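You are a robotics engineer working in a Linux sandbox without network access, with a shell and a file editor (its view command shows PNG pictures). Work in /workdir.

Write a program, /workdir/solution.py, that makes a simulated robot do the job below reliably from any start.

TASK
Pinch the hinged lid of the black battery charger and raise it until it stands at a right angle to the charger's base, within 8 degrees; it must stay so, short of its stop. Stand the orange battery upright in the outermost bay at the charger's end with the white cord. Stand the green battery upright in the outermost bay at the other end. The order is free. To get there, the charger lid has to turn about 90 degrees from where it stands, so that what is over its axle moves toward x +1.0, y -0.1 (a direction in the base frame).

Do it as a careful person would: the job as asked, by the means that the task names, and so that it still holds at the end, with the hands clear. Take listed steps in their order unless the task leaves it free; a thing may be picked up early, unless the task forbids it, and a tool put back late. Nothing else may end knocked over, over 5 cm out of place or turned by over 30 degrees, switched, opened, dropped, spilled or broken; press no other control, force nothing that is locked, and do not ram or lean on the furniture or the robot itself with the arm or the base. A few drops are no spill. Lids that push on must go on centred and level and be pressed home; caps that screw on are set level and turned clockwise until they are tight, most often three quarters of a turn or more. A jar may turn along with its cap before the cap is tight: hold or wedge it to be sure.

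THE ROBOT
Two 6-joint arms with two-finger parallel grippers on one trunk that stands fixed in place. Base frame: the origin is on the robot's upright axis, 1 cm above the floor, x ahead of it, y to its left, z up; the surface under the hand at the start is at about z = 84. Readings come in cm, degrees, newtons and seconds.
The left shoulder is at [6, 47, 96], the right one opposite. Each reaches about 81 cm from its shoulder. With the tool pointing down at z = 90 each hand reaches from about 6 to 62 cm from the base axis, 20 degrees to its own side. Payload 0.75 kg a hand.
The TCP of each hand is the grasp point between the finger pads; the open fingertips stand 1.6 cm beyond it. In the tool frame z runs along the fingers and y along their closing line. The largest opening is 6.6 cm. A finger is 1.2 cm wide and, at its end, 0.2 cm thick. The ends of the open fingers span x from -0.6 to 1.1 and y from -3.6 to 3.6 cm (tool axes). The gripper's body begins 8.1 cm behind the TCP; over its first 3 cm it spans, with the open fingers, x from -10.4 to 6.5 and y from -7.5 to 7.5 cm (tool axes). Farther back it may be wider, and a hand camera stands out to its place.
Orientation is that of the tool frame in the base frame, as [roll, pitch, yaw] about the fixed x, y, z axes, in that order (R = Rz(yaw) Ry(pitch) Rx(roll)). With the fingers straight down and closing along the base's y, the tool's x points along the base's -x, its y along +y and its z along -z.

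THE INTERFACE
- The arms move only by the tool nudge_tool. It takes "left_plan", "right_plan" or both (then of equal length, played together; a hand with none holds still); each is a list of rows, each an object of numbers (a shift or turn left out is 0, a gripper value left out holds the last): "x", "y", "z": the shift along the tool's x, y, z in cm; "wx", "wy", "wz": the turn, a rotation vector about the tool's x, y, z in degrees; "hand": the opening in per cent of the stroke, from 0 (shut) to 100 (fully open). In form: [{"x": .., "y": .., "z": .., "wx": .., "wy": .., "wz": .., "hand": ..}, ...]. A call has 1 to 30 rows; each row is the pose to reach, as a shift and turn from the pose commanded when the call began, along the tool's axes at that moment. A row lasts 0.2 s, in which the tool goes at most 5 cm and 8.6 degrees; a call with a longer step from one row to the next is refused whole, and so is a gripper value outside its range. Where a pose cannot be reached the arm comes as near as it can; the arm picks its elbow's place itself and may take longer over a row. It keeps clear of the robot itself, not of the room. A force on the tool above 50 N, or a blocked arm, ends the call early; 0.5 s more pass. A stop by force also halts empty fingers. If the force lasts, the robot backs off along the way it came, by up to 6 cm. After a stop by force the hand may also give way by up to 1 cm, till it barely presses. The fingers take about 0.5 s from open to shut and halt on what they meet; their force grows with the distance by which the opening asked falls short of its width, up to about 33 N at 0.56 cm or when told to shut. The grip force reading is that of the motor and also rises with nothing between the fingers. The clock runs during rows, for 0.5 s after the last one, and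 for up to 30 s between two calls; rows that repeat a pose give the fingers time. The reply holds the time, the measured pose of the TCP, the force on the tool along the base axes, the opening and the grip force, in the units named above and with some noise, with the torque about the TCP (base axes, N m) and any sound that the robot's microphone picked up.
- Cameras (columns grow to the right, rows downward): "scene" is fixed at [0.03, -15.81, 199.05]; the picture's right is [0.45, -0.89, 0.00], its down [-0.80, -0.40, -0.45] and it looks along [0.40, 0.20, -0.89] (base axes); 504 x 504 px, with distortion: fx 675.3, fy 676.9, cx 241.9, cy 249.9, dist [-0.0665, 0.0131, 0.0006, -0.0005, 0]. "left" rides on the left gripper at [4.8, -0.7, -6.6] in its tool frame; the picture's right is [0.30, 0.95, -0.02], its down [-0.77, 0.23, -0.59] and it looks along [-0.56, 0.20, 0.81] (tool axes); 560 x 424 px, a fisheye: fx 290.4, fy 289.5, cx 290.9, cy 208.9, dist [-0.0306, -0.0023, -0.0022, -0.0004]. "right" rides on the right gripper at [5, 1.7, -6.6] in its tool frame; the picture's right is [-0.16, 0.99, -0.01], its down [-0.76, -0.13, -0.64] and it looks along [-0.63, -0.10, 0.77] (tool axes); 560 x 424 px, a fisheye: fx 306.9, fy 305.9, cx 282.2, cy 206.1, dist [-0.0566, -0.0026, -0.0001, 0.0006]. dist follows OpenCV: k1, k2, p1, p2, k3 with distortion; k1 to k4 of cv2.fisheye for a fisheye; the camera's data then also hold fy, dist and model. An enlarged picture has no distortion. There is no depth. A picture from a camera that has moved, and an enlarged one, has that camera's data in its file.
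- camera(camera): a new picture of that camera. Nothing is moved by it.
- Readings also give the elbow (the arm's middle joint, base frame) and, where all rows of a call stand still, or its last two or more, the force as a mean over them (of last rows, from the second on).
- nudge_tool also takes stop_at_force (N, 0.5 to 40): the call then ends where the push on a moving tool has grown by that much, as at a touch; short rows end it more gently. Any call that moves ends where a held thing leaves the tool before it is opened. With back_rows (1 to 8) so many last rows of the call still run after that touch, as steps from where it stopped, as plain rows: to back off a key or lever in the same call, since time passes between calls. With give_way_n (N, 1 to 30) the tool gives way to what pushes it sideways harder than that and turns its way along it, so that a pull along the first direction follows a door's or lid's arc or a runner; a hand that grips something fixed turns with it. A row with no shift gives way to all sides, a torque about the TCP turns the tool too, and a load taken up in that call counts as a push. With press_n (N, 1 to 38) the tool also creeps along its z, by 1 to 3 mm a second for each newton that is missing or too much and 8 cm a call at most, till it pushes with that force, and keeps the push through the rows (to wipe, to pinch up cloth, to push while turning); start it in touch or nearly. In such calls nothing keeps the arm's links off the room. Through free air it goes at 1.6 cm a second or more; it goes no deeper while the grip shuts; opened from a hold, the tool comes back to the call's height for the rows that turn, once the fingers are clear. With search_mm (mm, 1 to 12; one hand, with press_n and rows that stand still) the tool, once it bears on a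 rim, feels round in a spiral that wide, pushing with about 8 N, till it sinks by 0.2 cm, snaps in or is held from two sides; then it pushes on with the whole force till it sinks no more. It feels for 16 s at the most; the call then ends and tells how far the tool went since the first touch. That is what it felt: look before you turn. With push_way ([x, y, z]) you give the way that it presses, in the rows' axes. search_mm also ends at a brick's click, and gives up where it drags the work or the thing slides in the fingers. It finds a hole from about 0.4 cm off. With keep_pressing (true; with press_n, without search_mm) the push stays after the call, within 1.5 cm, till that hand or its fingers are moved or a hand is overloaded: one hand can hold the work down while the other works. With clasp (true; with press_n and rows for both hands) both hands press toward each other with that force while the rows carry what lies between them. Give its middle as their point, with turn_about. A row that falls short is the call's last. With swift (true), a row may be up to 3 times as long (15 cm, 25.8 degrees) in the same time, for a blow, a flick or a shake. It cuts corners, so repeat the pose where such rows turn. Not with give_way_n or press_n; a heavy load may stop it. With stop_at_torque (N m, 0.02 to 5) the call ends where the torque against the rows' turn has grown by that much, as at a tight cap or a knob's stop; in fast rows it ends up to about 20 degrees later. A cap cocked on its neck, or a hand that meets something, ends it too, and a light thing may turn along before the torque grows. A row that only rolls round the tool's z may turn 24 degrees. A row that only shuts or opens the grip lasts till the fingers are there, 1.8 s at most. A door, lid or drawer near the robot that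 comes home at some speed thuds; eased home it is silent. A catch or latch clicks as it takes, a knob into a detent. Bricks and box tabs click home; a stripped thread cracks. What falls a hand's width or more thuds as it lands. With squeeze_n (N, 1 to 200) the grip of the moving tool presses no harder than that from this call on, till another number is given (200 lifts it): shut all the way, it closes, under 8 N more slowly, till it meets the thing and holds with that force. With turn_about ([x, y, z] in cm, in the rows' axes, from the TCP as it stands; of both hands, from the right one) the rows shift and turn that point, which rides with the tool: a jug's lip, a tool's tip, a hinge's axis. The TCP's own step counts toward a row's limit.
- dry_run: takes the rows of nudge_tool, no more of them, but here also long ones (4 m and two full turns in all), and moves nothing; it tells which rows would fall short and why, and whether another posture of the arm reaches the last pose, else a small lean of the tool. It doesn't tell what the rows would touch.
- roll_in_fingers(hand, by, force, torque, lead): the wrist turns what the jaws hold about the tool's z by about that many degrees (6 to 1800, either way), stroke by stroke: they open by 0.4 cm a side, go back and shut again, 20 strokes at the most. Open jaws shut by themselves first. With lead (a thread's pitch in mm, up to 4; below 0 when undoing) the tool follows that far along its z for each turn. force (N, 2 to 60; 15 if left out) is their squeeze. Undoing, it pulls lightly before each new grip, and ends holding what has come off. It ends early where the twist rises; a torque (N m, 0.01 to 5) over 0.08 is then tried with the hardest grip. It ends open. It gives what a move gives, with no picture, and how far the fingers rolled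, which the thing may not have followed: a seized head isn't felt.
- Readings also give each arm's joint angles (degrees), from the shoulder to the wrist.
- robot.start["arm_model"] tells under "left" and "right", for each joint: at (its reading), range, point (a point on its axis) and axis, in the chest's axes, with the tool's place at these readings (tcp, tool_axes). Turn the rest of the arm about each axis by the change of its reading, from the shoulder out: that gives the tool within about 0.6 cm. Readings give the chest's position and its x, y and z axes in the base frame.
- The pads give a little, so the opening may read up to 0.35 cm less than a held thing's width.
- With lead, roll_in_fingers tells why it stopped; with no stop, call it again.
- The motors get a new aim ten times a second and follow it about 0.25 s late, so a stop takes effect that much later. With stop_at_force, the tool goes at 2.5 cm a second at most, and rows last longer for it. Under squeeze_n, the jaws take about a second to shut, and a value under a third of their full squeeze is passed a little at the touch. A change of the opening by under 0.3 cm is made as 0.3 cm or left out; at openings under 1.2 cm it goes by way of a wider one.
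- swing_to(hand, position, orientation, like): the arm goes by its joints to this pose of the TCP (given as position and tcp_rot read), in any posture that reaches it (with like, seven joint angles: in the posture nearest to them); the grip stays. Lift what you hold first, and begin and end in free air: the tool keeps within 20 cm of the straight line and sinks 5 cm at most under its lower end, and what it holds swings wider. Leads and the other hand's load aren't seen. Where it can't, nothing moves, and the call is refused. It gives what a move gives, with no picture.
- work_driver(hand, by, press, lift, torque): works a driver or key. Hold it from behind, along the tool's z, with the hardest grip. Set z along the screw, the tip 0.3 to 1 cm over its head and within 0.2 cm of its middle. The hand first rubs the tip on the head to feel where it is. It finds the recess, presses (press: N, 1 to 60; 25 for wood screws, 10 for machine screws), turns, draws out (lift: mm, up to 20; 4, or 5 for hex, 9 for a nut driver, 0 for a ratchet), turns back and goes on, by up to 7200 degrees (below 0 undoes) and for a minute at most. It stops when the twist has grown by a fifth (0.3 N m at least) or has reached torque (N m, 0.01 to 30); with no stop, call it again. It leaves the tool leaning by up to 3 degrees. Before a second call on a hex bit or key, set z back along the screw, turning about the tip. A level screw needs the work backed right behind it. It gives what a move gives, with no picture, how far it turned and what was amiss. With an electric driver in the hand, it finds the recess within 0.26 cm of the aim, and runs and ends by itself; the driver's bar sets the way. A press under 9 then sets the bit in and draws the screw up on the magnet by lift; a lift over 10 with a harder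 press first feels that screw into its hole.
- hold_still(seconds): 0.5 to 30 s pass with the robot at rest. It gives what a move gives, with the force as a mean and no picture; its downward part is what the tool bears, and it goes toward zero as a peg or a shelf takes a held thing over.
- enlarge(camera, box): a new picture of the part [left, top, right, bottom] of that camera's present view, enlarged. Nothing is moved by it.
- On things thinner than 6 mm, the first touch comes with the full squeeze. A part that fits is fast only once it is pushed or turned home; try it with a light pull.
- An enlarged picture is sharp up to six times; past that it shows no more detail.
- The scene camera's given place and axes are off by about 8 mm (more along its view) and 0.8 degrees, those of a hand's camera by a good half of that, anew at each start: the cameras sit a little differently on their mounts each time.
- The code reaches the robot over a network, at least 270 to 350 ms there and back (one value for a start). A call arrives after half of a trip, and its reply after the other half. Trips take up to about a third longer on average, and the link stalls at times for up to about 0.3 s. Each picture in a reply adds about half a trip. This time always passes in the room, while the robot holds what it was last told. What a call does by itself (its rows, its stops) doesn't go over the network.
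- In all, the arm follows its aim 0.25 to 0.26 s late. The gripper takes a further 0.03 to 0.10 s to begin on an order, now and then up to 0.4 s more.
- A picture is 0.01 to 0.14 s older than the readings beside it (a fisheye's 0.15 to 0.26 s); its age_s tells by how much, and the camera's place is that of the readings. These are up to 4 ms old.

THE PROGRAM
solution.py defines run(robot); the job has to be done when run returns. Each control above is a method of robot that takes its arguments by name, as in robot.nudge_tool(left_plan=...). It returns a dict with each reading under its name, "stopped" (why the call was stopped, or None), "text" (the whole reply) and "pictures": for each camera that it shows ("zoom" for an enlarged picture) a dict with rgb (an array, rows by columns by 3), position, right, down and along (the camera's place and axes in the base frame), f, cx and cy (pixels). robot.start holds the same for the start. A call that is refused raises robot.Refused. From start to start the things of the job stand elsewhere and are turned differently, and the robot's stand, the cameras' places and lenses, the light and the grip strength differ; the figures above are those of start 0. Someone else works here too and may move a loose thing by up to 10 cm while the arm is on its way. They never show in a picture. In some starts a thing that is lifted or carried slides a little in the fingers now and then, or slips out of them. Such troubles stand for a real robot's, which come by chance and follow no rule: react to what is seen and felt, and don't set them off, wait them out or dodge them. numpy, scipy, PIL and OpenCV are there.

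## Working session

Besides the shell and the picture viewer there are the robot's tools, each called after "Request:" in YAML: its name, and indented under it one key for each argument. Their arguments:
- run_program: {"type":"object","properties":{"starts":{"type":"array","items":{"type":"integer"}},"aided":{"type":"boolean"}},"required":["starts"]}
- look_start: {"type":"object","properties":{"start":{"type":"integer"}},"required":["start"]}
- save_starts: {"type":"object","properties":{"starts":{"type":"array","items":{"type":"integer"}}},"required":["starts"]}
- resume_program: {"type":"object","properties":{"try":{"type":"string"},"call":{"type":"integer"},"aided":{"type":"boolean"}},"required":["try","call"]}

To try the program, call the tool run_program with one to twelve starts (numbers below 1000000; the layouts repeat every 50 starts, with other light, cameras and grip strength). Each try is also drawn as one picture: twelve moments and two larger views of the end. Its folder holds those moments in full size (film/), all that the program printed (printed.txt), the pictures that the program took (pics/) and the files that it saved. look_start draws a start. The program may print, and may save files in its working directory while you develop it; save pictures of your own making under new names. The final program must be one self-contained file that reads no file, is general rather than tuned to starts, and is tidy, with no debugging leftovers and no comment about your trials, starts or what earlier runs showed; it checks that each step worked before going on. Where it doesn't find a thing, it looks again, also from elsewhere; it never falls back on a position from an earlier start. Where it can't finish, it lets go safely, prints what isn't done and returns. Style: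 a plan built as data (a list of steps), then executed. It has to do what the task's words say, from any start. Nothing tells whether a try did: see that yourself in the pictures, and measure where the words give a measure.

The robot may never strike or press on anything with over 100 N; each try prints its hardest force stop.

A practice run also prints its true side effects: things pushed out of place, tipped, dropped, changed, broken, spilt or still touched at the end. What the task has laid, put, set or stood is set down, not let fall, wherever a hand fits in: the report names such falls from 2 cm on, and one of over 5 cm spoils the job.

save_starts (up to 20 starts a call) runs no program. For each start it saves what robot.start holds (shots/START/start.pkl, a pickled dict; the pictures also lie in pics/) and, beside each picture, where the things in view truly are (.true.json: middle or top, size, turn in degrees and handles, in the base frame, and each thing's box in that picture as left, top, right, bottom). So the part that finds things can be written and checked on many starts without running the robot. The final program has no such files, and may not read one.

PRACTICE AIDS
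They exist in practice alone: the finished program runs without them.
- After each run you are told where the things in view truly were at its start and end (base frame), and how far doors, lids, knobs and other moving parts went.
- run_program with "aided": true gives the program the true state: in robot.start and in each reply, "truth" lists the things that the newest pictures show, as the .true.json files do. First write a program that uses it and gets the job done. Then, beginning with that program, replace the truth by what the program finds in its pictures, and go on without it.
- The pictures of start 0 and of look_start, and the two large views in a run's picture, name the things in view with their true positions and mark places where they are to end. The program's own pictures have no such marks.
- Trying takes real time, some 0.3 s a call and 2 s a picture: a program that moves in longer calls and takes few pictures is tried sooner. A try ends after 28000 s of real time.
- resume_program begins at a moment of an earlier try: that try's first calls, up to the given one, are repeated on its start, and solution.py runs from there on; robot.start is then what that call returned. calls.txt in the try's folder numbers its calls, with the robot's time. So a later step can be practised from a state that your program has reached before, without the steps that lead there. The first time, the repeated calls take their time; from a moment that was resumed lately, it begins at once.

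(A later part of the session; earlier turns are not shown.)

```bash
cd /workdir && cat dev/find.py dev/arm.py
```

```text
# ---------------------------------------------------------------- finding things

SLEEVE_WIRE = battery_wire(SLEEVE)
ROUGH_TABLE = 85.0
AREA_X, AREA_Y = (16, 68), (-42, 42)
ROUGH, NEAR, FINE = (3, 3, 3, 4.5, 4.5, 4.5), (1, 1, 1, 2.5, 2.5, 3.5), (0.3, 0.3, 0.3, 1, 1, 1)
EFFORT = {ROUGH: (400, 12), NEAR: (200, 10), FINE: (60, 4)}
TINT_LIMITS = {"orange": (0.42, 0.56), "green": (0.18, 0.35)}


def heading(way):
    return float(np.degrees(np.arctan2(way[1], way[0])))


def levelled(picture, charger):
    """A charger's pose, set level on the table along the camera's line of sight."""
    pixel = picture.project(apply(inv(picture.pose) @ charger, MIDDLE))
    return frame(picture.seen_at(pixel, ROUGH_TABLE + DECK) - MIDDLE,
                 turn(heading(charger[:3, 0]) * EZ))


def charger_candidates(picture, shape):
    found = []
    for x, y in product(range(AREA_X[0] + 10, AREA_X[1], 11), range(AREA_Y[0] + 9, AREA_Y[1], 11)):
        guess = frame((x, y, ROUGH_TABLE))
        if picture.shows(apply(inv(picture.pose) @ guess, [MIDDLE]))[0]:
            score, change = Fit(shape, [picture], guess, (3, 3, 0.5, 2, 2, 12), MIDDLE).guesses(40, 0.3)[0]
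            found.append((score, levelled(picture, shifted(guess, change, MIDDLE))))
    return [pose for _, pose in sorted(found, key=lambda item: -item[0])]


def lid_angle(pictures, charger):
    """The lid's angle that fits the pictures best."""
    fit = Fit(lid_shape(), pictures, charger, (0, 0, 0, 0, 200, 0), HINGE)
    return float(fit.best(np.outer(range(0, 105, 4), np.eye(6)[4]), (0.3, 0.2, 0.15))[0][4])


def fit_charger(picture, expected, lid, spread):
    """The charger's pose in a picture, or None. Tries a wider search, and the lid as it is seen."""
    pose = expected
    for trial in (spread, ROUGH, NEAR):
        pose, support = Fit(charger_shape(lid), [picture], expected if trial == ROUGH else pose,
                            trial, MIDDLE).search(*EFFORT[trial])
        if support > 0.43:
            return pose
        if trial == ROUGH and lid is not None:
            lid = lid_angle([picture], pose)
    return None


def cord_cover(picture, charger, side):
    """How much white lies across one black end face of the charger."""
    face = grid((-1, 5.5 * side, 1.5), (3.4, 5.5 * side, 2.7), 0.1)
    white = picture.values(picture.log.min(2), charger, face)
    return float(np.clip(2 * (white - np.percentile(white, 35) - 0.3), 0, 1).mean())


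def tint(picture, colour):
    """How strongly each pixel has the battery's colour."""
    red, green, blue = np.moveaxis(picture.log, 2, 0)
    if colour == "orange":
        return np.minimum(red - green, 1.5 * (green - blue))
    return np.minimum(green - red + 0.2, green - blue - 0.1)


def least_tint(pictures, charger, colour):
    """The tint that a sleeve needs to stand out from the table."""
    front = grid((-10, -6, 0), (-5, 6, 0), 0.5)
    table = max(np.median(picture.values(tint(picture, colour), charger, front)) for picture in pictures)
    return float(np.clip(table + 0.15, *TINT_LIMITS[colour]))


def sleeve_tint(picture, battery, colour):
    """The tint seen where a battery at that pose has its sleeve."""
    eye = heading(apply(inv(battery), picture.pose[:3, 3]))
    line = grid((RADIUS, 0, 0.3), (RADIUS, 0, SLEEVE - 0.3), 0.2)
    level = tint(picture, colour)
    return max(np.median(picture.values(level, battery, line @ turn((eye + aside) * EZ).T))
               for aside in (-33, 0, 33))


def lying(middle, bearing):
    """The pose of a battery on its side, its cap toward bearing and its x pointing down."""
    return frame(middle, turn(bearing * EZ) @ turn(90 * EY)) @ frame(-SLEEVE / 2 * EZ)


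def stands(battery):
    return battery[2, 2] > 0.7


def at_rest(battery):
    """A battery's measured pose, made exactly upright or level about its sleeve's end."""
    axes = np.eye(3) if stands(battery) else lying(0 * EZ, heading(battery[:3, 2]))[:3, :3]
    return frame(apply(battery, SLEEVE * EZ), axes) @ frame(-SLEEVE * EZ)


def overlap(picture, patch, battery):
    """How well a convex patch of a picture agrees with a battery's sleeve, from 0 to 1."""
    view = inv(picture.pose) @ battery
    facing = (SLEEVE_WIRE[:, :2] * unit(inv(view)[:3, 3] - SLEEVE_WIRE)[:, :2]).sum(1) > -0.1
    sleeve = cv2.convexHull(picture.project(apply(view, SLEEVE_WIRE[facing])).astype(np.float32))
    common = cv2.intersectConvexConvex(patch, sleeve)[0]
    return common / (cv2.contourArea(patch) + cv2.contourArea(sleeve) - common + 1e-6)


def colour_patches(picture, colour, height):
    """The convex outlines, middles and strengths of patches of a colour that have a battery's size."""
    level = tint(picture, colour)
    ground = max(np.median(level), TINT_LIMITS[colour][0] - 0.18)
    for threshold in np.arange(ground, level.max(), 0.08):
        outlines, _ = cv2.findContours(np.uint8(level > threshold), cv2.RETR_LIST,
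                                       cv2.CHAIN_APPROX_SIMPLE)
        for outline in sorted(outlines, key=cv2.contourArea)[-25:]:
            patch = cv2.convexHull(outline).astype(np.float32)
            moments = cv2.moments(patch)
            if cv2.contourArea(outline) < max(15, 0.5 * moments["m00"]):
                continue
            pixel = np.array([moments["m10"], moments["m01"]]) / moments["m00"]
            place = picture.seen_at(pixel, height)
            area = moments["m00"] * (norm(place - picture.pose[:3, 3]) / picture.focal[0]) ** 2
            if 0.7 < area < 10 and AREA_X[0] < place[0] < AREA_X[1] and AREA_Y[0] < place[1] < AREA_Y[1]:
                yield patch, pixel, np.clip(level[int(pixel[1]), int(pixel[0])] - ground, 0, 0.35)


def resting_places(picture, pixel, charger, height):
    """The points at that height over the table or the charger's deck that show in a pixel."""
    low, high = (picture.seen_at(pixel, charger[2, 3] + floor + height) for floor in (0, DECK))
    return [low, high] if (abs(apply(inv(charger), high)[:2]) < (4.3, 6.0)).all() else [low]


def battery_guesses(picture, colour, charger):
    """Standing and lying poses that agree with a patch of the colour; best first."""
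    found = []
    for patch, pixel, strength in colour_patches(picture, colour, charger[2, 3] + 1.5):
        poses = [frame(middle + 0.3 * unit((middle - picture.pose[:3, 3]) * [1, 1, 0]) - SLEEVE / 2 * EZ)
                 for middle in resting_places(picture, pixel, charger, SLEEVE / 2)]
        poses += [lying(middle, bearing) for middle in resting_places(picture, pixel, charger, RADIUS)
                  for bearing in range(0, 360, 12)]
        found += [(overlap(picture, patch, pose) + strength, patch, pose) for pose in poses]
    return [guess[1:] for guess in sorted(found, key=lambda guess: -guess[0]) if guess[0] > 0.65]


def distinct(guesses, count, degrees):
    """The first few guesses that differ from each other in place, or by that much in direction."""
    kept = []
    for patch, pose in guesses:
        if len(kept) < count and all(norm(apply(pose - known, SLEEVE / 2 * EZ)) > 3
                                     or angle(pose[:3, 2], known[:3, 2]) > degrees for _, known in kept):
            kept.append((patch, pose))
    return kept


def batteries_in(picture, colour, charger, least):
    """Scores from 0 to 1 and poses of what may be the battery in an enlarged picture."""
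    for patch, guess in distinct(battery_guesses(picture, colour, charger), 6, 40):
        pose, support = Fit(battery_shape(), [picture], guess, (0.4, 0.4, 0.4, 4, 4, 0),
                            LENGTH / 2 * EZ).search(40, 4, 0.1)
        agreement = overlap(picture, patch, pose)
        if support > 0.42 and agreement > 0.6 and sleeve_tint(picture, pose, colour) > least:
            yield (support + agreement) / 2, at_rest(pose)

# ---------------------------------------------------------------- arms

class Trouble(Exception):
    """A step did not go as expected."""


def attitude(yaw, pitch):
    """Tool axes with a level closing line, the fingers pitched up from straight down toward yaw."""
    return turn(yaw * EZ) @ turn((180 - pitch) * EY)


def raised(pose, height):
    return frame(height * EZ) @ pose


class Arm:
    """One arm with its camera.

    Poses are true ones as far as known: offset and skew lead there from the tool's pose as read.
    lag is how far each joint rests from its command after moving in its + and its - direction.
    held is a gripped battery's pose in the tool frame, and trail the way it has been carried.
    """

    STROKE = 6.6
    LAG = np.array([[-0.25, 0.1, 0.0, -0.1, -0.1, -0.2], [0.25, 2.3, 0.75, 0.1, 0.25, 0.2]])
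    LAG_RANGE = np.array([0.5, 1.5, 1.0, 1.0, 1.0, 1.0])

    def __init__(self, robot, name, readings):
        self.robot, self.name, self.readings = robot, name, readings
        model = robot.start["arm_model"][name]
        chain = np.array([model["point"][1], model["point"][3], model["point"][5], model["tcp"]])
        self.shoulder = chain[0] + robot.start["chest position"]
        self.upper, self.fore, self.hand = np.linalg.norm(np.diff(chain, axis=0), axis=1)
        self.side = np.sign(self.shoulder[1])
        self.home = frame((27, 32 * self.side, 107), attitude(-25 * self.side, 0))
        self.lens = Picture(robot.start["pictures"][name])
        self.aim = self.read_pose
        self.mount, self.mount_support = inv(self.aim) @ self.lens.pose, 0.4
        self.offset, self.skew = np.zeros(3), np.eye(3)
        self.lag = self.LAG.copy()
        self.held, self.trail = None, []

    @property
    def read_pose(self):
        axes = Rotation.from_euler("xyz", self.readings[self.name + "_tcp_rot"], degrees=True)
        return frame(self.readings[self.name + "_position"], axes.as_matrix())

    @property
    def pose(self):
        return self.as_true(self.read_pose)

    @property
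    def gap(self):
        return self.readings[self.name + "_finger_gap"]

    def as_true(self, pose):
        return frame(pose[:3, 3] + self.offset, pose[:3, :3] @ self.skew)

    def as_read(self, pose):
        return frame(pose[:3, 3] - self.offset, pose[:3, :3] @ self.skew.T)

    def is_at(self, pose):
        """Takes note of the tool's true pose."""
        self.offset = (pose - self.read_pose)[:3, 3]
        self.skew = self.read_pose[:3, :3].T @ pose[:3, :3]

    def joints(self, pose):
        wrist = apply(pose, -self.hand * EZ) - self.shoulder
        bend = np.arccos(np.clip((wrist @ wrist - self.upper ** 2 - self.fore ** 2)
                                 / (2 * self.upper * self.fore), -1, 0.99))
        lean = np.arctan2(norm(wrist[:2]), wrist[2]) - np.arctan2(
            self.fore * np.sin(bend), self.upper + self.fore * np.cos(bend))
        waist = np.arctan2(wrist[1], wrist[0])
        fore = Rotation.from_euler("ZY", [waist, lean + bend]).as_matrix()
        m = fore.T @ pose[:3, :3]
        return np.degrees([waist, lean, bend, np.arctan2(m[1, 2], m[0, 2]),
                           np.arccos(np.clip(m[2, 2], -1, 1)), np.arctan2(m[2, 1], -m[2, 0])])

    def pose_of(self, joints):
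        upper = turn(joints[0] * EZ) @ turn(joints[1] * EY)
        fore = upper @ turn(joints[2] * EY)
        tool = fore @ Rotation.from_euler("ZYZ", joints[3:], degrees=True).as_matrix()
        return frame(self.shoulder + self.upper * upper[:, 2] + self.fore * fore[:, 2]
                     + self.hand * tool[:, 2], tool)

    def slack(self, poses):
        """How far, in cm or the like, the poses stay inside what the arm does well."""
        poses = [self.as_read(pose) for pose in poses]
        stretch = max(norm(apply(pose, -self.hand * EZ) - self.shoulder) for pose in poses)
        wrist = np.array([self.joints(pose)[3:] for pose in poses])
        return min(self.upper + self.fore - 1 - stretch, (wrist[:, 1].min() - 12) / 4,
                   ([170, 122, 158] - np.abs(wrist)).min() / 4)

    def solids(self, gap):
        return hand_solids(gap) + [Solid(corners((-1.4, -1.4, -2.6), (1.4, 1.4, 0))).moved(self.mount)]

    def way_down(self, point):
        """How a point that rides with the tool moves while the shoulder alone lowers it by 1 cm."""
        out = (point - self.offset - self.shoulder) * [1, 1, 0]
        return out * (point - self.offset - self.shoulder)[2] / (out @ out) - EZ

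    def facing(self, eye, target):
        """The pose with the camera at eye and the target in view between the fingertips."""
        axes = attitude(heading(target - eye), angle(target - eye, -EZ) - 25)
        return frame(eye - axes @ self.mount[:3, 3], axes)

    def note(self, reply, aim):
        self.readings.update(reply)
        self.aim = self.read_pose if reply["stopped"] else aim
        if reply["stopped"]:
            raise Trouble(f"the {self.name} arm was stopped: {reply['stopped']}")

    def send(self, aims, gap=None, **options):
        for first in range(0, len(aims), 30):
            batch, rows = aims[first:first + 30], []
            for aim in batch:
                step = inv(self.aim) @ aim
                rows.append(dict(zip(("x", "y", "z", "wx", "wy", "wz"),
                                     map(float, [*step[:3, 3], *turn_vector(step)]))))
                if gap is not None:
                    rows[-1]["hand"] = min(100.0, 100 * gap / self.STROKE)
            self.note(self.robot.nudge_tool(**{self.name + "_plan": rows}, **options), batch[-1])

    def follow(self, poses, gap=None, learn=0.7):
        """Goes through the poses, leading each joint by its lag, and learns from where it ends."""
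        last = self.joints(self.read_pose)
        lag, way, aims = last - self.joints(self.aim), np.zeros(6), []
        for pose in poses:
            wanted = self.joints(self.as_read(pose))
            moves = np.abs(wanted - last) > [0.02, 0.08, 0.04, 0.08, 0.05, 0.2]
            way = np.where(moves, np.sign(wanted - last), way)
            last = np.where(moves, wanted, last)
            lag = np.where(way > 0, self.lag[0], np.where(way < 0, self.lag[1], lag))
            aims += between(aims[-1] if aims else self.aim, self.pose_of(last - lag), 4.8, 8.3)
        self.send(aims, gap)
        miss = self.joints(self.read_pose) - last
        self.lag += learn * miss * np.array([way > 0, way < 0])
        self.lag = np.clip(self.lag, self.LAG - self.LAG_RANGE, self.LAG + self.LAG_RANGE)

    def move(self, goal, step=3.0, gap=None, learn=0.7):
        """A straight move that eases into its end."""
        *poses, _ = [self.pose] + between(self.pose, goal, step, 2.3 * step)
        self.follow(poses[1:] + between(poses[-1], goal, step / 3, step), gap, learn)

    def carry(self, poses):
        for pose in poses:
            self.move(pose, 1.3)
            self.trail.append(self.read_pose)

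    def settle(self, goal, within=0.12, tries=4):
        for _ in range(tries):
            if norm((goal - self.pose)[:3, 3]) < within:
                break
            self.move(goal, 1.0)

    def push(self, way, step=0.4):
        """Shifts the command itself, with no lead for friction."""
        self.send(between(self.aim, frame(way) @ self.aim, step, 1) + [frame(way) @ self.aim])

    def grip(self, gap, squeeze=200):
        self.send([self.aim] * 3, gap, squeeze_n=squeeze)

    def release(self):
        """Opens a little, draws back gently, and then opens wide."""
        self.held = None
        self.grip(self.gap + 1.2)
        self.move(raised(backed(self.pose, 2.5), 2), 0.7)
        self.move(raised(backed(self.pose, 6), 5), gap=self.STROKE)

    def swing_home(self):
        if self.pose[2, 3] < self.home[2, 3] - 3 or self.gap < self.STROKE - 0.3:
            self.move(raised(self.pose, max((self.home - self.pose)[2, 3], 0)), gap=self.STROKE)
        angles = Rotation.from_matrix(self.home[:3, :3]).as_euler("xyz", degrees=True)
        self.note(self.robot.swing_to(hand=self.name, position=self.home[:3, 3].tolist(),
                                      orientation=angles.tolist()), self.home)

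    def calibrate(self):
        """Finds where the camera truly sits, from where it sees the fingers, unless that is known."""
        if self.mount_support > 0.8:
            return
        picture = self.look()
        picture.blockers = []
        tool, support = Fit(finger_shape(self.gap), [picture], self.pose,
                            (0.5, 0.5, 0.5, 0.4, 0.4, 0.4), 0 * EZ).search(30, 8, 0.1)
        if support > self.mount_support:
            self.mount, self.mount_support = inv(tool) @ picture.pose, support

    def look(self, point=None, radius=None):
        """The hand camera's whole view, or an enlarged one of the surroundings of a point."""
        if point is None:
            picture = Picture(self.robot.camera(camera=self.name)["pictures"][self.name])
        else:
            picture = enlarged(self.robot, self.name, self.lens,
                               apply(inv(self.pose @ self.mount), point), radius)
        picture.pose = self.pose @ self.mount
        picture.block(hand_solids(self.gap)[:4], self.pose, 0.08)
        return picture


class SceneCamera:
    def __init__(self, robot):
        self.robot, self.lens = robot, Picture(robot.start["pictures"]["scene"])

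    def look(self, point=None, radius=None):
        if point is None:
            return Picture(self.robot.camera(camera="scene")["pictures"]["scene"])
        return enlarged(self.robot, "scene", self.lens, apply(inv(self.lens.pose), point), radius)


def partway(start, end, part):
    spin = turn(turn_vector(inv(start) @ end) * part)
    return frame(start[:3, 3] + (end - start)[:3, 3] * part, start[:3, :3] @ spin)


def between(start, end, step, degrees):
    """Evenly spaced poses after start, up to and including end."""
    count = int(max(norm((end - start)[:, 3]) / step, norm(turn_vector(inv(start) @ end)) / degrees)) + 1
    return [partway(start, end, part) for part in np.arange(1, count + 1) / count]


def through(poses, step, degrees):
    """The poses with others filled in between them."""
    return poses[:1] + [pose for pair in zip(poses, poses[1:]) for pose in between(*pair, step, degrees)]


def enlarged(robot, camera, lens, point, radius):
    half = np.clip(np.arctan(radius / norm(point)) * lens.focal[0], 42, 150)
    middle = np.clip(lens.project(point), half, lens.size - half)
    box = [int(value) for value in (*(middle - half), *(middle + half))]
    return Picture(robot.enlarge(camera=camera, box=box)["pictures"]["zoom"])
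```

```bash
cd /workdir && cat dev/plan.py dev/debug.py dev/show.py dev/show2.py dev/diag.py dev/ed.py; cat mkfaults.py 2>/dev/null || cat dev/mkfaults.py
```

```text
# ---------------------------------------------------------------- choosing grips

def wire(solids):
    return np.vstack([solid.wire() for solid in solids])


def room(solids, poses, points):
    """The least distance between points and solids that pass through the poses."""
    points = np.vstack([apply(inv(pose), points) for pose in poses])
    return min(solid.distance(points) for solid in solids) if len(points) else 10.0


def risk(*margins):
    return float(np.exp(-1.5 * np.array(margins)).sum())


def cheapest(options):
    return min(options, key=lambda option: option[0])


def backed(pose, distance):
    return pose @ frame(-distance * EZ)


def pinch_pose(arm, pitch, lean, lid):
    """The tool pinching the lid's handle, in the charger's frame."""
    axes = attitude(0, pitch) @ turn(lean * arm.side * EX) @ turn(-90 * arm.side * EZ)
    return frame(apply(lid_turn(lid), HANDLE), axes) @ frame((-0.3, 0, -0.55))


def steadying_pose(arm, yaw, pitch, back):
    """The tool with its fingertips on the front of the deck, or on its way there."""
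    tips = (-2.5, 3.0 * arm.side, DECK + 0.25 * back)
    return frame(tips, attitude(-yaw * arm.side, pitch)) @ frame((-0.8, 0, -1.65 - back))


def choose_lid_grips(arms, charger, cord_side, obstacles):
    """Which hand lifts and which steadies, and at what angles; obstacles in the charger's frame."""
    swept = np.vstack([apply(lid_turn(lid), wire(lid_shape().solids)) for lid in range(0, 91, 15)])
    options = []
    for lifter, holder in (arms, arms[::-1]):
        lifting, holding, lifts, holds = lifter.solids(2.2), holder.solids(0), [], []
        for angles in product((35, 42, 50), (20, 30, 40)):
            poses = [backed(pinch_pose(lifter, *angles, lid), back)
                     for lid, back in ((0, 6), (0, 0), (30, 0), (60, 0), (90, 0), (90, 5))]
            cost = risk(lifter.slack(charger @ poses), room(lifting, poses, obstacles))
            lifts.append((cost, angles, np.vstack([apply(pose, wire(lifting)) for pose in poses])))
        for angles in product((45, 60, 75), (40, 47, 55)):
            poses = [steadying_pose(holder, *angles, back) for back in (0, 3, 6)]
            cost = risk(holder.slack(charger @ poses), room(holding, poses, obstacles),
                        room(holder.solids(Arm.STROKE), poses[1:], obstacles),
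                        room(holding, poses, swept) + 1.2, 1.0 if holder.side == cord_side else 3.0)
            holds.append((cost, angles, poses[:1]))
        for (lift_cost, lift, points), (hold_cost, hold, poses) in product(lifts, holds):
            cost = lift_cost + hold_cost + risk(room(holding, poses, points))
            options.append((cost + 0.002 * (lift[1] + hold[1]), lifter, lift, holder, hold))
    return cheapest(options)[1:]


GRIP_HEIGHT, CARRY_HEIGHT, HOVER = 3.3, 2.9, 1.2
GRIP_POINT = frame(GRIP_HEIGHT * EZ)
FINGERTIP = np.array([[0.8, 0, 1.65], [-0.13, 0, 1.6]])
BATTERY = Solid(battery_wire())

# One move of a battery: the tool's pose in the battery's frame, the width between the fingers,
# the tool's poses on the way, and whether that way ends upright in front of the bay.
Transfer = namedtuple("Transfer", "cost arm grip width way to_bay")


def standing_grip(yaw, pitch):
    return frame(GRIP_HEIGHT * EZ, attitude(yaw, pitch)) @ frame((-0.2, 0, -0.75))


def lying_grip(axes, along):
    """The tool holding a lying battery, its fingertips just clear of what the battery lies on."""
    deepest = ((FINGERTIP - 0.25 * EX) @ axes[0]).max()
    return frame(along * EZ, axes) @ frame((-0.25, 0, (RADIUS - 0.18 - deepest) / axes[0, 2]))


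def outward(arm, pose):
    return heading(pose[:3, 3] - arm.shoulder)


def strain(arm, poses):
    return risk(arm.slack(through(poses, 6, 15)))


class TransferPlanner:
    """Chooses how to bring a battery to its bay, among obstacles that are sets of points."""

    def __init__(self, arms, charger, bay, obstacles):
        self.arms, self.charger, self.obstacles = arms, charger, obstacles
        self.table = charger[2, 3]
        self.bay = frame(bay[:3, 3])
        self.front = frame(apply(bay, (-6.3, 0, DECK + HOVER - BAY_FLOOR)))
        self.steep = []
        for arm, pitch, aside in product(arms, (59, 65), (-32, 32)):
            grip = lying_grip(attitude(0, pitch), GRIP_HEIGHT)
            put = frame(axes=turn((outward(arm, bay) + aside) * EZ)) @ grip
            self.steep.append((self.grip_cost(arm, 2.4, raised(self.bay, 0.6) @ put), arm, grip, aside))

    def crowding(self, arm, gap, poses):
        solids = arm.solids(gap)
        body = np.vstack([solid.points for solid in solids[2:]])
        lowest = min(apply(pose, body)[:, 2].min() for pose in poses)
        return risk(lowest - self.table - 1.2,
                    *(room(solids, poses, points) + 0.5 for points in self.obstacles))

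    def grip_cost(self, arm, gap, tool):
        poses = [backed(tool, 4), tool, raised(tool, 3)]
        return risk(arm.slack(poses)) + self.crowding(arm, gap, poses)

    def best_yaw(self, arm, battery, pitch, gap):
        """The cost and the yaw of the best way round for a hand to hold an upright battery."""
        ahead = outward(arm, battery)
        return cheapest((self.grip_cost(arm, gap, battery @ standing_grip(ahead + aside, pitch))
                         + (aside / 100) ** 2, ahead + aside) for aside in range(-45, 46, 9))

    def route(self, start, end):
        """The battery's poses on a level way round the obstacles, and then up or down to the end."""
        level, options = raised(end, (start - end)[2, 3]), []
        for detour in grid((-8, -8, 0), (8, 8, 0), 4):
            via = frame(detour) @ partway(start, level, 0.5)
            rooms = [room([BATTERY], [pose], np.vstack(self.obstacles))
                     for pose in through([start, via, level], 1, 15)]
            length = norm((via - start)[:, 3]) + norm((level - via)[:, 3])
            options.append((risk(*rooms) + length / 50, via))
        return [start, cheapest(options)[1], level, end]

    def to_bay(self, cost, arm, grip, poses, yaw):
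        poses = poses[:-1] + self.route(poses[-1], self.front @ frame(axes=turn(yaw * EZ)))
        return Transfer(cost, arm, grip, 2 * RADIUS, [pose @ grip for pose in poses], True)

    def liftings(self, battery):
        """Ways to take up a standing battery."""
        floor = battery[2, 3] - self.table
        lifted = raised(battery, DECK + HOVER - floor if floor > 0.8 else CARRY_HEIGHT)
        for arm, pitch in product(self.arms, (22, 30, 38, 46)):
            pick_cost, pick = self.best_yaw(arm, battery, pitch, 4.0)
            put_cost, put = self.best_yaw(arm, raised(self.bay, 0.6), pitch, 2.4)
            grip = standing_grip(pick, pitch)
            reach = norm(battery[:3, 3] - arm.shoulder) + norm(self.bay[:3, 3] - arm.shoulder)
            cost = (pick_cost + put_cost + ((pitch - 33) / 60) ** 2 + reach / 100
                    + strain(arm, [lifted @ grip, self.front @ standing_grip(put, pitch)]))
            yield cost, arm, grip, [lifted], put - pick

    def uprightings(self, battery):
        """Ways to take up a lying battery and turn it upright in the air."""
        point, bearing = (battery @ GRIP_POINT)[:3, 3], heading(battery[:3, 2])
        for put_cost, arm, grip, aside in self.steep:
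            yaw = outward(arm, battery) + aside
            poses = [frame(point + rise * EZ, turn(way * EZ) @ turn(tilt * EY)) @ inv(GRIP_POINT)
                     for rise, way, tilt in ((1.5, bearing, 90), (4, bearing, 50), (4, yaw, 50), (5.3, yaw, 0))]
            tools = [pose @ grip for pose in [battery] + poses]
            cost = put_cost + strain(arm, tools)
            cost += self.crowding(arm, 3.0, through(tools, 9, 30)) if cost < 3 else 3
            yield cost, arm, grip, poses, outward(arm, self.bay) + aside

    def relaying(self, battery):
        """The best way to lay a lying battery elsewhere, so that it can be turned upright there."""
        sides = [(attitude(0, pitch) @ turn(spin * EZ), 2 * RADIUS)
                 for pitch, spin in product((55, 70, 90, 110, 125), (0, 180))]
        ends = [(attitude(lean, 90) @ turn(spin * EZ), LENGTH)
                for lean, spin in product((-35, -20, 0, 20, 35), (90, -90))]
        grips = []
        for arm, (axes, width) in product(self.arms, sides + ends):
            grip = lying_grip(axes, LENGTH / 2)
            grips.append((self.grip_cost(arm, width + 1.6, battery @ grip) + width / 30, arm, grip, width))
        places = [lying(apply(self.charger, (-13, y, RADIUS)), bearing)
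                  for y, bearing in product((-18, -10, 10, 18), range(0, 360, 30))]
        places = [(cheapest(self.uprightings(place))[0], place) for place in places]
        lifted, options = raised(battery, HOVER), []
        for (cost, arm, grip, width), (place_cost, place) in product(
                sorted(grips, key=lambda option: option[0])[:4], places):
            cost += strain(arm, [lifted @ grip, place @ grip]) + norm((place - lifted)[:, 3]) / 100
            options.append((cost + 2 * place_cost, arm, grip, width, place))
        cost, arm, grip, width, place = cheapest(options)
        return Transfer(cost, arm, grip, width, [pose @ grip for pose in self.route(lifted, place)], False)

    def plan(self, battery):
        if stands(battery):
            return self.to_bay(*cheapest(self.liftings(battery)))
        direct = cheapest(self.uprightings(battery))
        return self.to_bay(*direct) if direct[0] < 0.8 else self.relaying(battery)


import pickle, time, sys
np.set_printoptions(precision=2, suppress=True, linewidth=200)
LOG=[];TXT=open('trace.txt','w');STATE={}
def say(*a): print(*a,file=TXT,flush=True)
def pack(pic):
    if not hasattr(pic,'jpg'): pic.jpg=cv2.imencode('.jpg',pic.rgb,[1,97])[1]
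    return dict(jpg=pic.jpg,position=pic.pose[:3,3],right=pic.pose[:3,0],down=pic.pose[:3,1],along=pic.pose[:3,2],f=pic.focal[0],fy=pic.focal[1],cx=pic.centre[0],cy=pic.centre[1],model=pic.lens,dist=pic.dist,blockers=[(s.points,m) for s,m in pic.blockers])
_search=Fit.search
def search(self,*a):
    pose,sup=_search(self,*a)
    d=inv(self.pose)@pose
    LOG.append(dict(pics=[pack(p) for p,_ in self.views],rows=self.shape.rows.astype('f4'),solids=[s.points for s in self.shape.solids],guess=self.pose,pose=pose,sup=sup,spread=self.spread,pivot=self.pivot,args=a,by=sys._getframe(1).f_code.co_name))
    say('   fit#%d %s'%(len(LOG)-1,LOG[-1]['by']),apply(d,self.pivot)-self.pivot,turn_vector(d).round(1),'sup %.2f'%sup)
    return pose,sup
Fit.search=search
def wrap(cls,name,after):
    f=getattr(cls,name)
    def g(self,*a,**k):
        r=f(self,*a,**k);after(self,r,*a);return r
    setattr(cls,name,g)
def rel(j,b): b=inv(j.charger)@b;return '%s %s'%(b[:3,3],b[:3,2])
wrap(Job,'survey',lambda j,r:say('SURVEY t',j.arms[0].readings['t'],j.charger[:3,3],'yaw %.1f lid %.1f'%(heading(j.charger[:3,0]),j.lid),*[c+rel(j,b) for c,b in j.seats.items()],'cord',j.cord_side,np.array(list(j.least_tint.values()))) or STATE.update(job=j))
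wrap(Job,'find_battery',lambda j,r,c:say('FOUND t',j.arms[0].readings['t'],c,r and rel(j,j.batteries[c])))
wrap(Job,'pick',lambda j,r,a,*_:say('PICKED',a.name,a.gap,a.joints(a.read_pose).round(0),a.offset))
wrap(TransferPlanner,'plan',lambda p,T,b:say('PLAN',T.arm.name,'cost %.2f'%T.cost,T.width,T.to_bay,T.grip[:3,2],rel(p,T.way[-1]@inv(T.grip))))
def _m(j,r,a,c,*_):
    m=j.aim(a,j.bay(c))
    say(' MEASURE t',a.readings['t'],c,'h %.2f'%m.height,'miss',m.miss[:2].round(3)*10,'mm tilt %.1f'%m.tilt,'held',apply(a.held,GRIP_HEIGHT*EZ),a.held[:3,2],a.gap)
wrap(Job,'measure',_m)
def _s(j,r,a,*_):
    LOG[-1].update(arm=a.name,read=a.read_pose,true=a.pose,charger=j.charger,mount=a.mount,joints=a.readings[a.name+'_joint angles'],lid=j.lid)
    say('  sight',a.name,a.offset,turn_vector(a.skew).round(1))
wrap(Job,'sight',_s)
_bi=batteries_in
def batteries_in(p,c,ch,least):
    for s,b in _bi(p,c,ch,least):
        say('  cand %.2f'%s,c,(inv(ch)@b)[:3,3],b[:3,2],'tint %.2f'%sleeve_tint(p,b,c));yield s,b
_cc=cord_cover
def cord_cover(*a): r=_cc(*a);say('  cord',a[2],round(r,3));return r
_lg=Job.let_go
def lg(self):
    if sys.exc_info()[1]: say('TROUBLE t',self.arms[0].readings['t'],sys.exc_info()[1])
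    _lg(self)
Job.let_go=lg
_creep=Job.creep
def creep(self,arm,bay,level):
    path=[];push=arm.push
    def p(*a): push(*a);h,m,_,_=self.aim(arm,bay);path.append('%.1f,%.1f,%.1f'%(m[0]*10,m[1]*10,h*10))
    arm.push=p
    try: _creep(self,arm,bay,level)
    finally: del arm.push
    say('  creep',level,len(path),' '.join(path))
Job.creep=creep
_run=run
def run(robot):
    t=time.time()
    try: _run(robot)
    finally:
        j=STATE.get('job');print('lid %.1f'%j.lid if j else '','wall %d'%(time.time()-t))
        pickle.dump(LOG,open('log.pkl','wb'))
import sys; sys.path.insert(0,'/workdir/dev')
from util import *
g={};exec(''.join(open(f'/workdir/dev/{n}.py').read() for n in('vis','hand','find','arm','plan','job')),g); globals().update({k:v for k,v in g.items() if not k.startswith('__')})
def entry(e):
    sh=Shape();sh.rows=e['rows'].astype(float);sh.solids=[Solid(p) for p in e['solids']]
    return sh,[unpack(g,dict(d,rgb=cv2.imdecode(d['jpg'],1))) for d in e['pics']]
if __name__=='__main__':
    ims=[]
    for arg in sys.argv[3:]:
        run,ks=arg.split(':');L=log(run)
        for k in ks.split(','):
            e=L[int(k)];sh,ps=entry(e)
            for p in ps: ims.append(overlay(g,p,sh,e['pose']))
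    sheet(ims,int(sys.argv[1]),size=int(sys.argv[2]))
import sys; sys.path.insert(0,'/workdir/dev')
from show import *
ims=[]
for arg in sys.argv[3:]:
    run,ks=arg.split(':');L=log(run)
    for k in ks.split(','):
        e=L[int(k)];sh,ps=entry(e)
        for p in ps:
            im=overlay(g,p,sh,e['pose']);c=apply(inv(p.pose)@e['pose'],2.6*EZ);u,v=p.project(c).astype(int);r=int(4*p.focal[0]/norm(c))
            im=np.pad(im,((400,400),(400,400),(0,0)))[v+400-r:v+400+r,u+400-r:u+400+r];ims.append(im)
sheet(ims,int(sys.argv[1]),size=int(sys.argv[2]))
import sys,re,glob,numpy as np
for d in sorted(sum((glob.glob(f'/workdir/runs/{a}_start*') for a in sys.argv[1:]),[])):
    T=open(d+'/trace.txt').read().split('\n')
    sup=lambda k:[float(l.split()[-1]) for l in T if k in l and 'fit#' in l]
    ch=sup('fit_charger');b=sup('fit_battery');b=[max(x,y) for x,y in zip(b[::2],b[1::2])]
    sv=[];last=[]
    for l in T:
        if l.startswith('  sight'): last.append([float(x) for x in re.findall(r'-?\d+\.\d*',l)])
        if l.startswith('SURVEY'): sv.append(np.mean(last[-2:],0))
    mv=' '.join('(%.1f %.1f %.0f)'%tuple((b_-a_)[[0,1,5]]) for a_,b_ in zip(sv,sv[1:]))
    held=[[float(x) for x in re.findall(r'-?\d+\.\d*',l.split('held')[1])] for l in T if 'MEASURE' in l]
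    n=lambda c:sum(('MEASURE' in l and c in l) for l in T)
    land=sum(1 for l in T if 'MEASURE' in l and -0.2<float(l.split()[5])<0.1 and abs(float(re.findall(r'miss \[ *(-?[\d.]+)',l)[0]))<8)
    print(d.split('/')[-1],'cal',min(sup('calibrate')),'ch',sorted(ch)[:2],'bat',min(b),'meas',n('orange'),n('green'),'landed',land,'heldz %.1f..%.1f'%(min(h[2] for h in held),max(h[2] for h in held)),mv)
def sub(f,a,b):
    s=open(f).read(); assert s.count(a)==1,(f,a,s.count(a)); open(f,'w').write(s.replace(a,b))
def cut(f,a,b,new):
    s=open(f).read(); i=s.index(a); j=s.index(b,i) if b else len(s); open(f,'w').write(s[:i]+new+s[j:])
import sys,pickle
table=eval(sys.argv[1])
keys={round(pickle.load(open(f'/workdir/shots/{s}/start.pkl','rb'))['pictures']['scene']['f'],1):v for s,v in table.items()}
assert len(keys)==len(table)
open('/workdir/dev/faults.py','w').write('\nTABLE=%r\n'%keys+'''
F=[]
def fault(name):
    for f in F:
        if f[0]==name: F.remove(f);say('FAULT',f);return f
def drop(arm,tilt,axis):
    if tilt:
        b=arm.pose@arm.held
        ax=unit(arm.pose[:3,axis]*[1,1,0])
        arm.move(about(apply(b,3*EZ),turn(tilt*ax))@arm.pose,1.5)
    p=arm.pose
    arm.grip(4.0);arm.move(raised(p,3));arm.grip(0,30)
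_approach=Job.approach
def approach(self,arm,colour):
    f=fault('front_'+colour)
    if f: drop(arm,*f[1:])
    f=fault('at_'+colour)
    if f:
        b=arm.pose@arm.held;goal=apply(self.charger,f[1]);d=goal-b[:3,3]
        arm.move(frame(d*[1,1,0]+max(d[2],0)*EZ)@arm.pose,1.0);b=arm.pose@arm.held
        arm.move(frame(goal-b[:3,3])@about(b[:3,3],turn(self.charger[:3,:3]@f[2]))@arm.pose,1.0)
        arm.grip(6.6);arm.move(raised(arm.pose,4));raise Trouble('dropped')
    _approach(self,arm,colour)
    f=fault('deck_'+colour)
    if f: drop(arm,*f[1:])
Job.approach=approach
_pick=Job.pick
def pick(self,arm,colour,transfer):
    f=fault('stale_'+colour)
    if f: self.batteries[colour]=frame(f[1])@self.batteries[colour]
    _pick(self,arm,colour,transfer)
    f=fault('lift_'+colour)
    if f: arm.move(raised(arm.pose,2));drop(arm,*f[1:])
Job.pick=pick
_place=Job.place
def place(self,colour):
    f=fault('bay_'+colour)
    if f: self.bay=lambda c:Job.bay(self,c)@frame((0,f[1],0))
    try: _place(self,colour)
    finally:
        if f: del self.bay
_swing=Job.swing_lid
def swing(self,arm,angles):
    f=fault('lid');lin=np.linspace
    if f: np.linspace=lambda a,b,n,**k: lin(a,f[1] if np.ndim(b)==0 and abs(b-90)==0.5 else b,n,**k)
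    try: _swing(self,arm,angles)
    finally: np.linspace=lin
    if f: self.lid=90.5
Job.swing_lid=swing
_choose=choose_lid_grips
def choose_lid_grips(*a):
    f=fault('stale_charger')
    if f: STATE['job'].charger=frame(f[1])@STATE['job'].charger
    return _choose(*a)
PLAN=[s._replace(action=place) if s.arguments else s for s in PLAN]
_run2=run
def run(robot):
    F.extend(TABLE.get(round(robot.start['pictures']['scene']['f'],1),[]))
    _run2(robot)
''')
```

```bash
cd /workdir && ls runs | tail -14; ls runs/017_start33; wc runs/017_start33/trace.txt; grep -n -E "SURVEY|FOUND|PLAN|PICKED|MEASURE|FAULT|TROUBLE" runs/017_start33/trace.txt | cut -c1-220 | head -70
```

```text
016_start26
016_start27
016_start28
017_start29
017_start30
017_start31
017_start32
017_start33
017_start34
017_start35
017_start36
017_start37
017_start38
017_start39
calls.txt
film
film.png
log.pkl
pics
printed.txt
solution.py
trace.txt
  556  6358 36068 runs/017_start33/trace.txt
17:SURVEY t 15.1 [48.52  3.17 84.96] yaw -7.4 lid -0.0 cord -1 [0.48 0.18]
25:FOUND t 22.4 orange [-12.68  -5.2   -0.09] [0. 0. 1.]
33:FOUND t 25.4 green [-10.16  11.19  -0.09] [0. 0. 1.]
61:SURVEY t 123.4 [51.46  5.07 84.58] yaw -21.6 lid 65.1 cord -1 [0.47 0.18]
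69:FOUND t 135.6 orange [-13.14 -11.2   -0.04] [0. 0. 1.]
78:FOUND t 138.6 green [-14.53   5.38  -0.12] [0. 0. 1.]
97:SURVEY t 205.6 [51.51  5.28 84.88] yaw -21.5 lid 90.2 cord -1 [0.46 0.18]
105:FOUND t 214.2 orange [-13.15 -11.19  -0.05] [0. 0. 1.]
106:PLAN left cost 1.42 1.44 True [ 0.26 -0.43 -0.87] [-6.3 -3.6  4.2] [0. 0. 1.]
113:PICKED left 1.26 [-59.  40.  77.   1.  35.  -2.] [-0.06  0.73  0.28]
120:TROUBLE t 248.3 the two cameras disagree on the orange battery
129:SURVEY t 282.4 [51.55  5.25 84.87] yaw -21.4 lid 89.9 cord -1 [0.46 0.18]
137:FOUND t 289.9 orange [-13.11 -11.4   -0.05] [0. 0. 1.]
138:PLAN left cost 1.42 1.44 True [ 0.26 -0.43 -0.87] [-6.3 -3.6  4.2] [0. 0. 1.]
145:PICKED left 1.26 [-59.  40.  76.   1.  35.  -2.] [-0.02  0.66  0.26]
152:TROUBLE t 325.0 the two cameras disagree on the orange battery
161:SURVEY t 359.8 [51.58  5.31 84.98] yaw -21.3 lid 89.7 cord -1 [0.46 0.18]
169:FOUND t 367.9 orange [-13.17 -11.62  -0.08] [0. 0. 1.]
170:PLAN left cost 1.42 1.44 True [ 0.26 -0.43 -0.87] [-6.3 -3.6  4.2] [-0.  0.  1.]
177:PICKED left 1.26 [-59.  40.  76.   1.  35.  -1.] [-0.1   0.62  0.38]
184:TROUBLE t 401.5 the two cameras disagree on the orange battery
193:SURVEY t 435.3 [51.6   5.29 84.95] yaw -21.4 lid 89.6 cord -1 [0.46 0.18]
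201:FOUND t 441.8 orange [-13.1  -11.41  -0.1 ] [0. 0. 1.]
202:PLAN left cost 1.42 1.44 True [ 0.26 -0.43 -0.87] [-6.3 -3.6  4.2] [-0.  0.  1.]
209:PICKED left 1.26 [-59.  40.  76.   1.  35.  -1.] [-0.08  0.67  0.3 ]
216:TROUBLE t 476.3 the two cameras disagree on the orange battery
225:SURVEY t 509.3 [51.57  5.3  84.97] yaw -21.4 lid 89.5 cord -1 [0.46 0.18]
233:FOUND t 516.2 orange [-13.03 -11.3   -0.12] [0. 0. 1.]
234:PLAN left cost 1.42 1.44 True [ 0.26 -0.43 -0.87] [-6.3 -3.6  4.2] [0. 0. 1.]
241:PICKED left 1.23 [-59.  40.  76.   1.  36.  -1.] [-0.15  0.7   0.36]
248:TROUBLE t 550.3 the two cameras disagree on the orange battery
257:SURVEY t 583.3 [51.59  5.32 84.98] yaw -21.4 lid 89.5 cord -1 [0.46 0.18]
265:FOUND t 589.8 orange [-12.96 -11.37  -0.12] [0. 0. 1.]
266:PLAN left cost 1.42 1.44 True [ 0.26 -0.43 -0.87] [-6.3 -3.6  4.2] [0. 0. 1.]
273:PICKED left 1.23 [-59.  40.  76.   1.  35.  -1.] [-0.13  0.64  0.29]
280:TROUBLE t 623.6 the two cameras disagree on the orange battery
289:SURVEY t 656.7 [51.61  5.31 84.98] yaw -21.3 lid 89.5 cord -1 [0.47 0.18]
297:FOUND t 663.0 orange [-12.83 -11.22  -0.09] [0. 0. 1.]
298:PLAN left cost 1.43 1.44 True [ 0.26 -0.42 -0.87] [-6.3 -3.6  4.2] [-0. -0.  1.]
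305:PICKED left 1.26 [-59.  40.  76.   1.  35.  -1.] [-0.13  0.66  0.39]
312:TROUBLE t 697.5 the two cameras disagree on the orange battery
321:SURVEY t 731.0 [51.6   5.27 84.98] yaw -21.3 lid 89.5 cord -1 [0.46 0.18]
329:FOUND t 738.0 orange [-12.65 -11.03  -0.12] [0. 0. 1.]
330:PLAN left cost 1.43 1.44 True [ 0.27 -0.42 -0.87] [-6.3 -3.6  4.2] [0. 0. 1.]
337:PICKED left 1.26 [-58.  40.  76.   1.  35.  -1.] [0.01 0.69 0.29]
344:TROUBLE t 772.9 the two cameras disagree on the orange battery
353:SURVEY t 806.3 [51.62  5.29 84.99] yaw -21.3 lid 89.4 cord -1 [0.47 0.18]
361:FOUND t 813.1 green [-14.43   5.27  -0.09] [0. 0. 1.]
362:PLAN left cost 1.32 1.44 True [ 0.37 -0.34 -0.87] [-6.3  3.6  4.2] [0. 0. 1.]
369:PICKED left 1.26 [-43.  24. 102.   1.  25.  -2.] [0.19 0.16 0.12]
370:FAULT ('at_green', (-7.5, 3, 0.8), (0, 25, 0))
371:TROUBLE t 852.7 dropped
380:SURVEY t 881.3 [51.59  5.29 85.12] yaw -21.4 lid 89.3 cord -1 [0.46 0.18]
393:FOUND t 889.4 green [-11.24   7.68   0.68] [0.97 0.25 0.  ]
394:PLAN left cost 0.54 1.44 False [0.94 0.   0.34] [-12.33   8.3    0.72] [-0.36  0.93  0.  ]
399:TROUBLE t 905.9 the green battery is not where it was
408:SURVEY t 923.5 [51.57  5.28 85.06] yaw -21.5 lid 89.3 cord -1 [0.46 0.18]
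417:FOUND t 932.2 green [-16.17   6.45   0.73] [0.97 0.25 0.  ]
418:PLAN left cost 0.28 1.44 True [ 0.91  0.   -0.42] [-6.3  3.6  4.2] [-0. -0.  1.]
425:TROUBLE t 958.7 the fingers missed the green battery
434:SURVEY t 974.6 [51.59  5.31 85.09] yaw -21.4 lid 89.2 cord -1 [0.46 0.18]
441:FOUND t 982.1 green [-16.39   6.26   0.75] [0.97 0.25 0.  ]
442:PLAN left cost 0.28 1.44 True [ 0.91  0.   -0.42] [-6.3  3.6  4.2] [-0.  0.  1.]
449:TROUBLE t 1007.3 the fingers missed the green battery
458:SURVEY t 1024.1 [51.55  5.3  85.08] yaw -21.5 lid 89.2 cord -1 [0.46 0.18]
465:FOUND t 1031.0 green [-16.39   6.46   0.73] [0.97 0.26 0.  ]
466:PLAN left cost 0.27 1.44 True [ 0.91  0.   -0.42] [-6.3  3.6  4.2] [ 0. -0.  1.]
473:TROUBLE t 1056.4 the fingers missed the green battery
482:SURVEY t 1072.8 [51.56  5.29 85.08] yaw -21.5 lid 89.2 cord -1 [0.46 0.18]
491:FOUND t 1080.8 green [-16.33   4.28   0.68] [0.84 0.54 0.  ]
```

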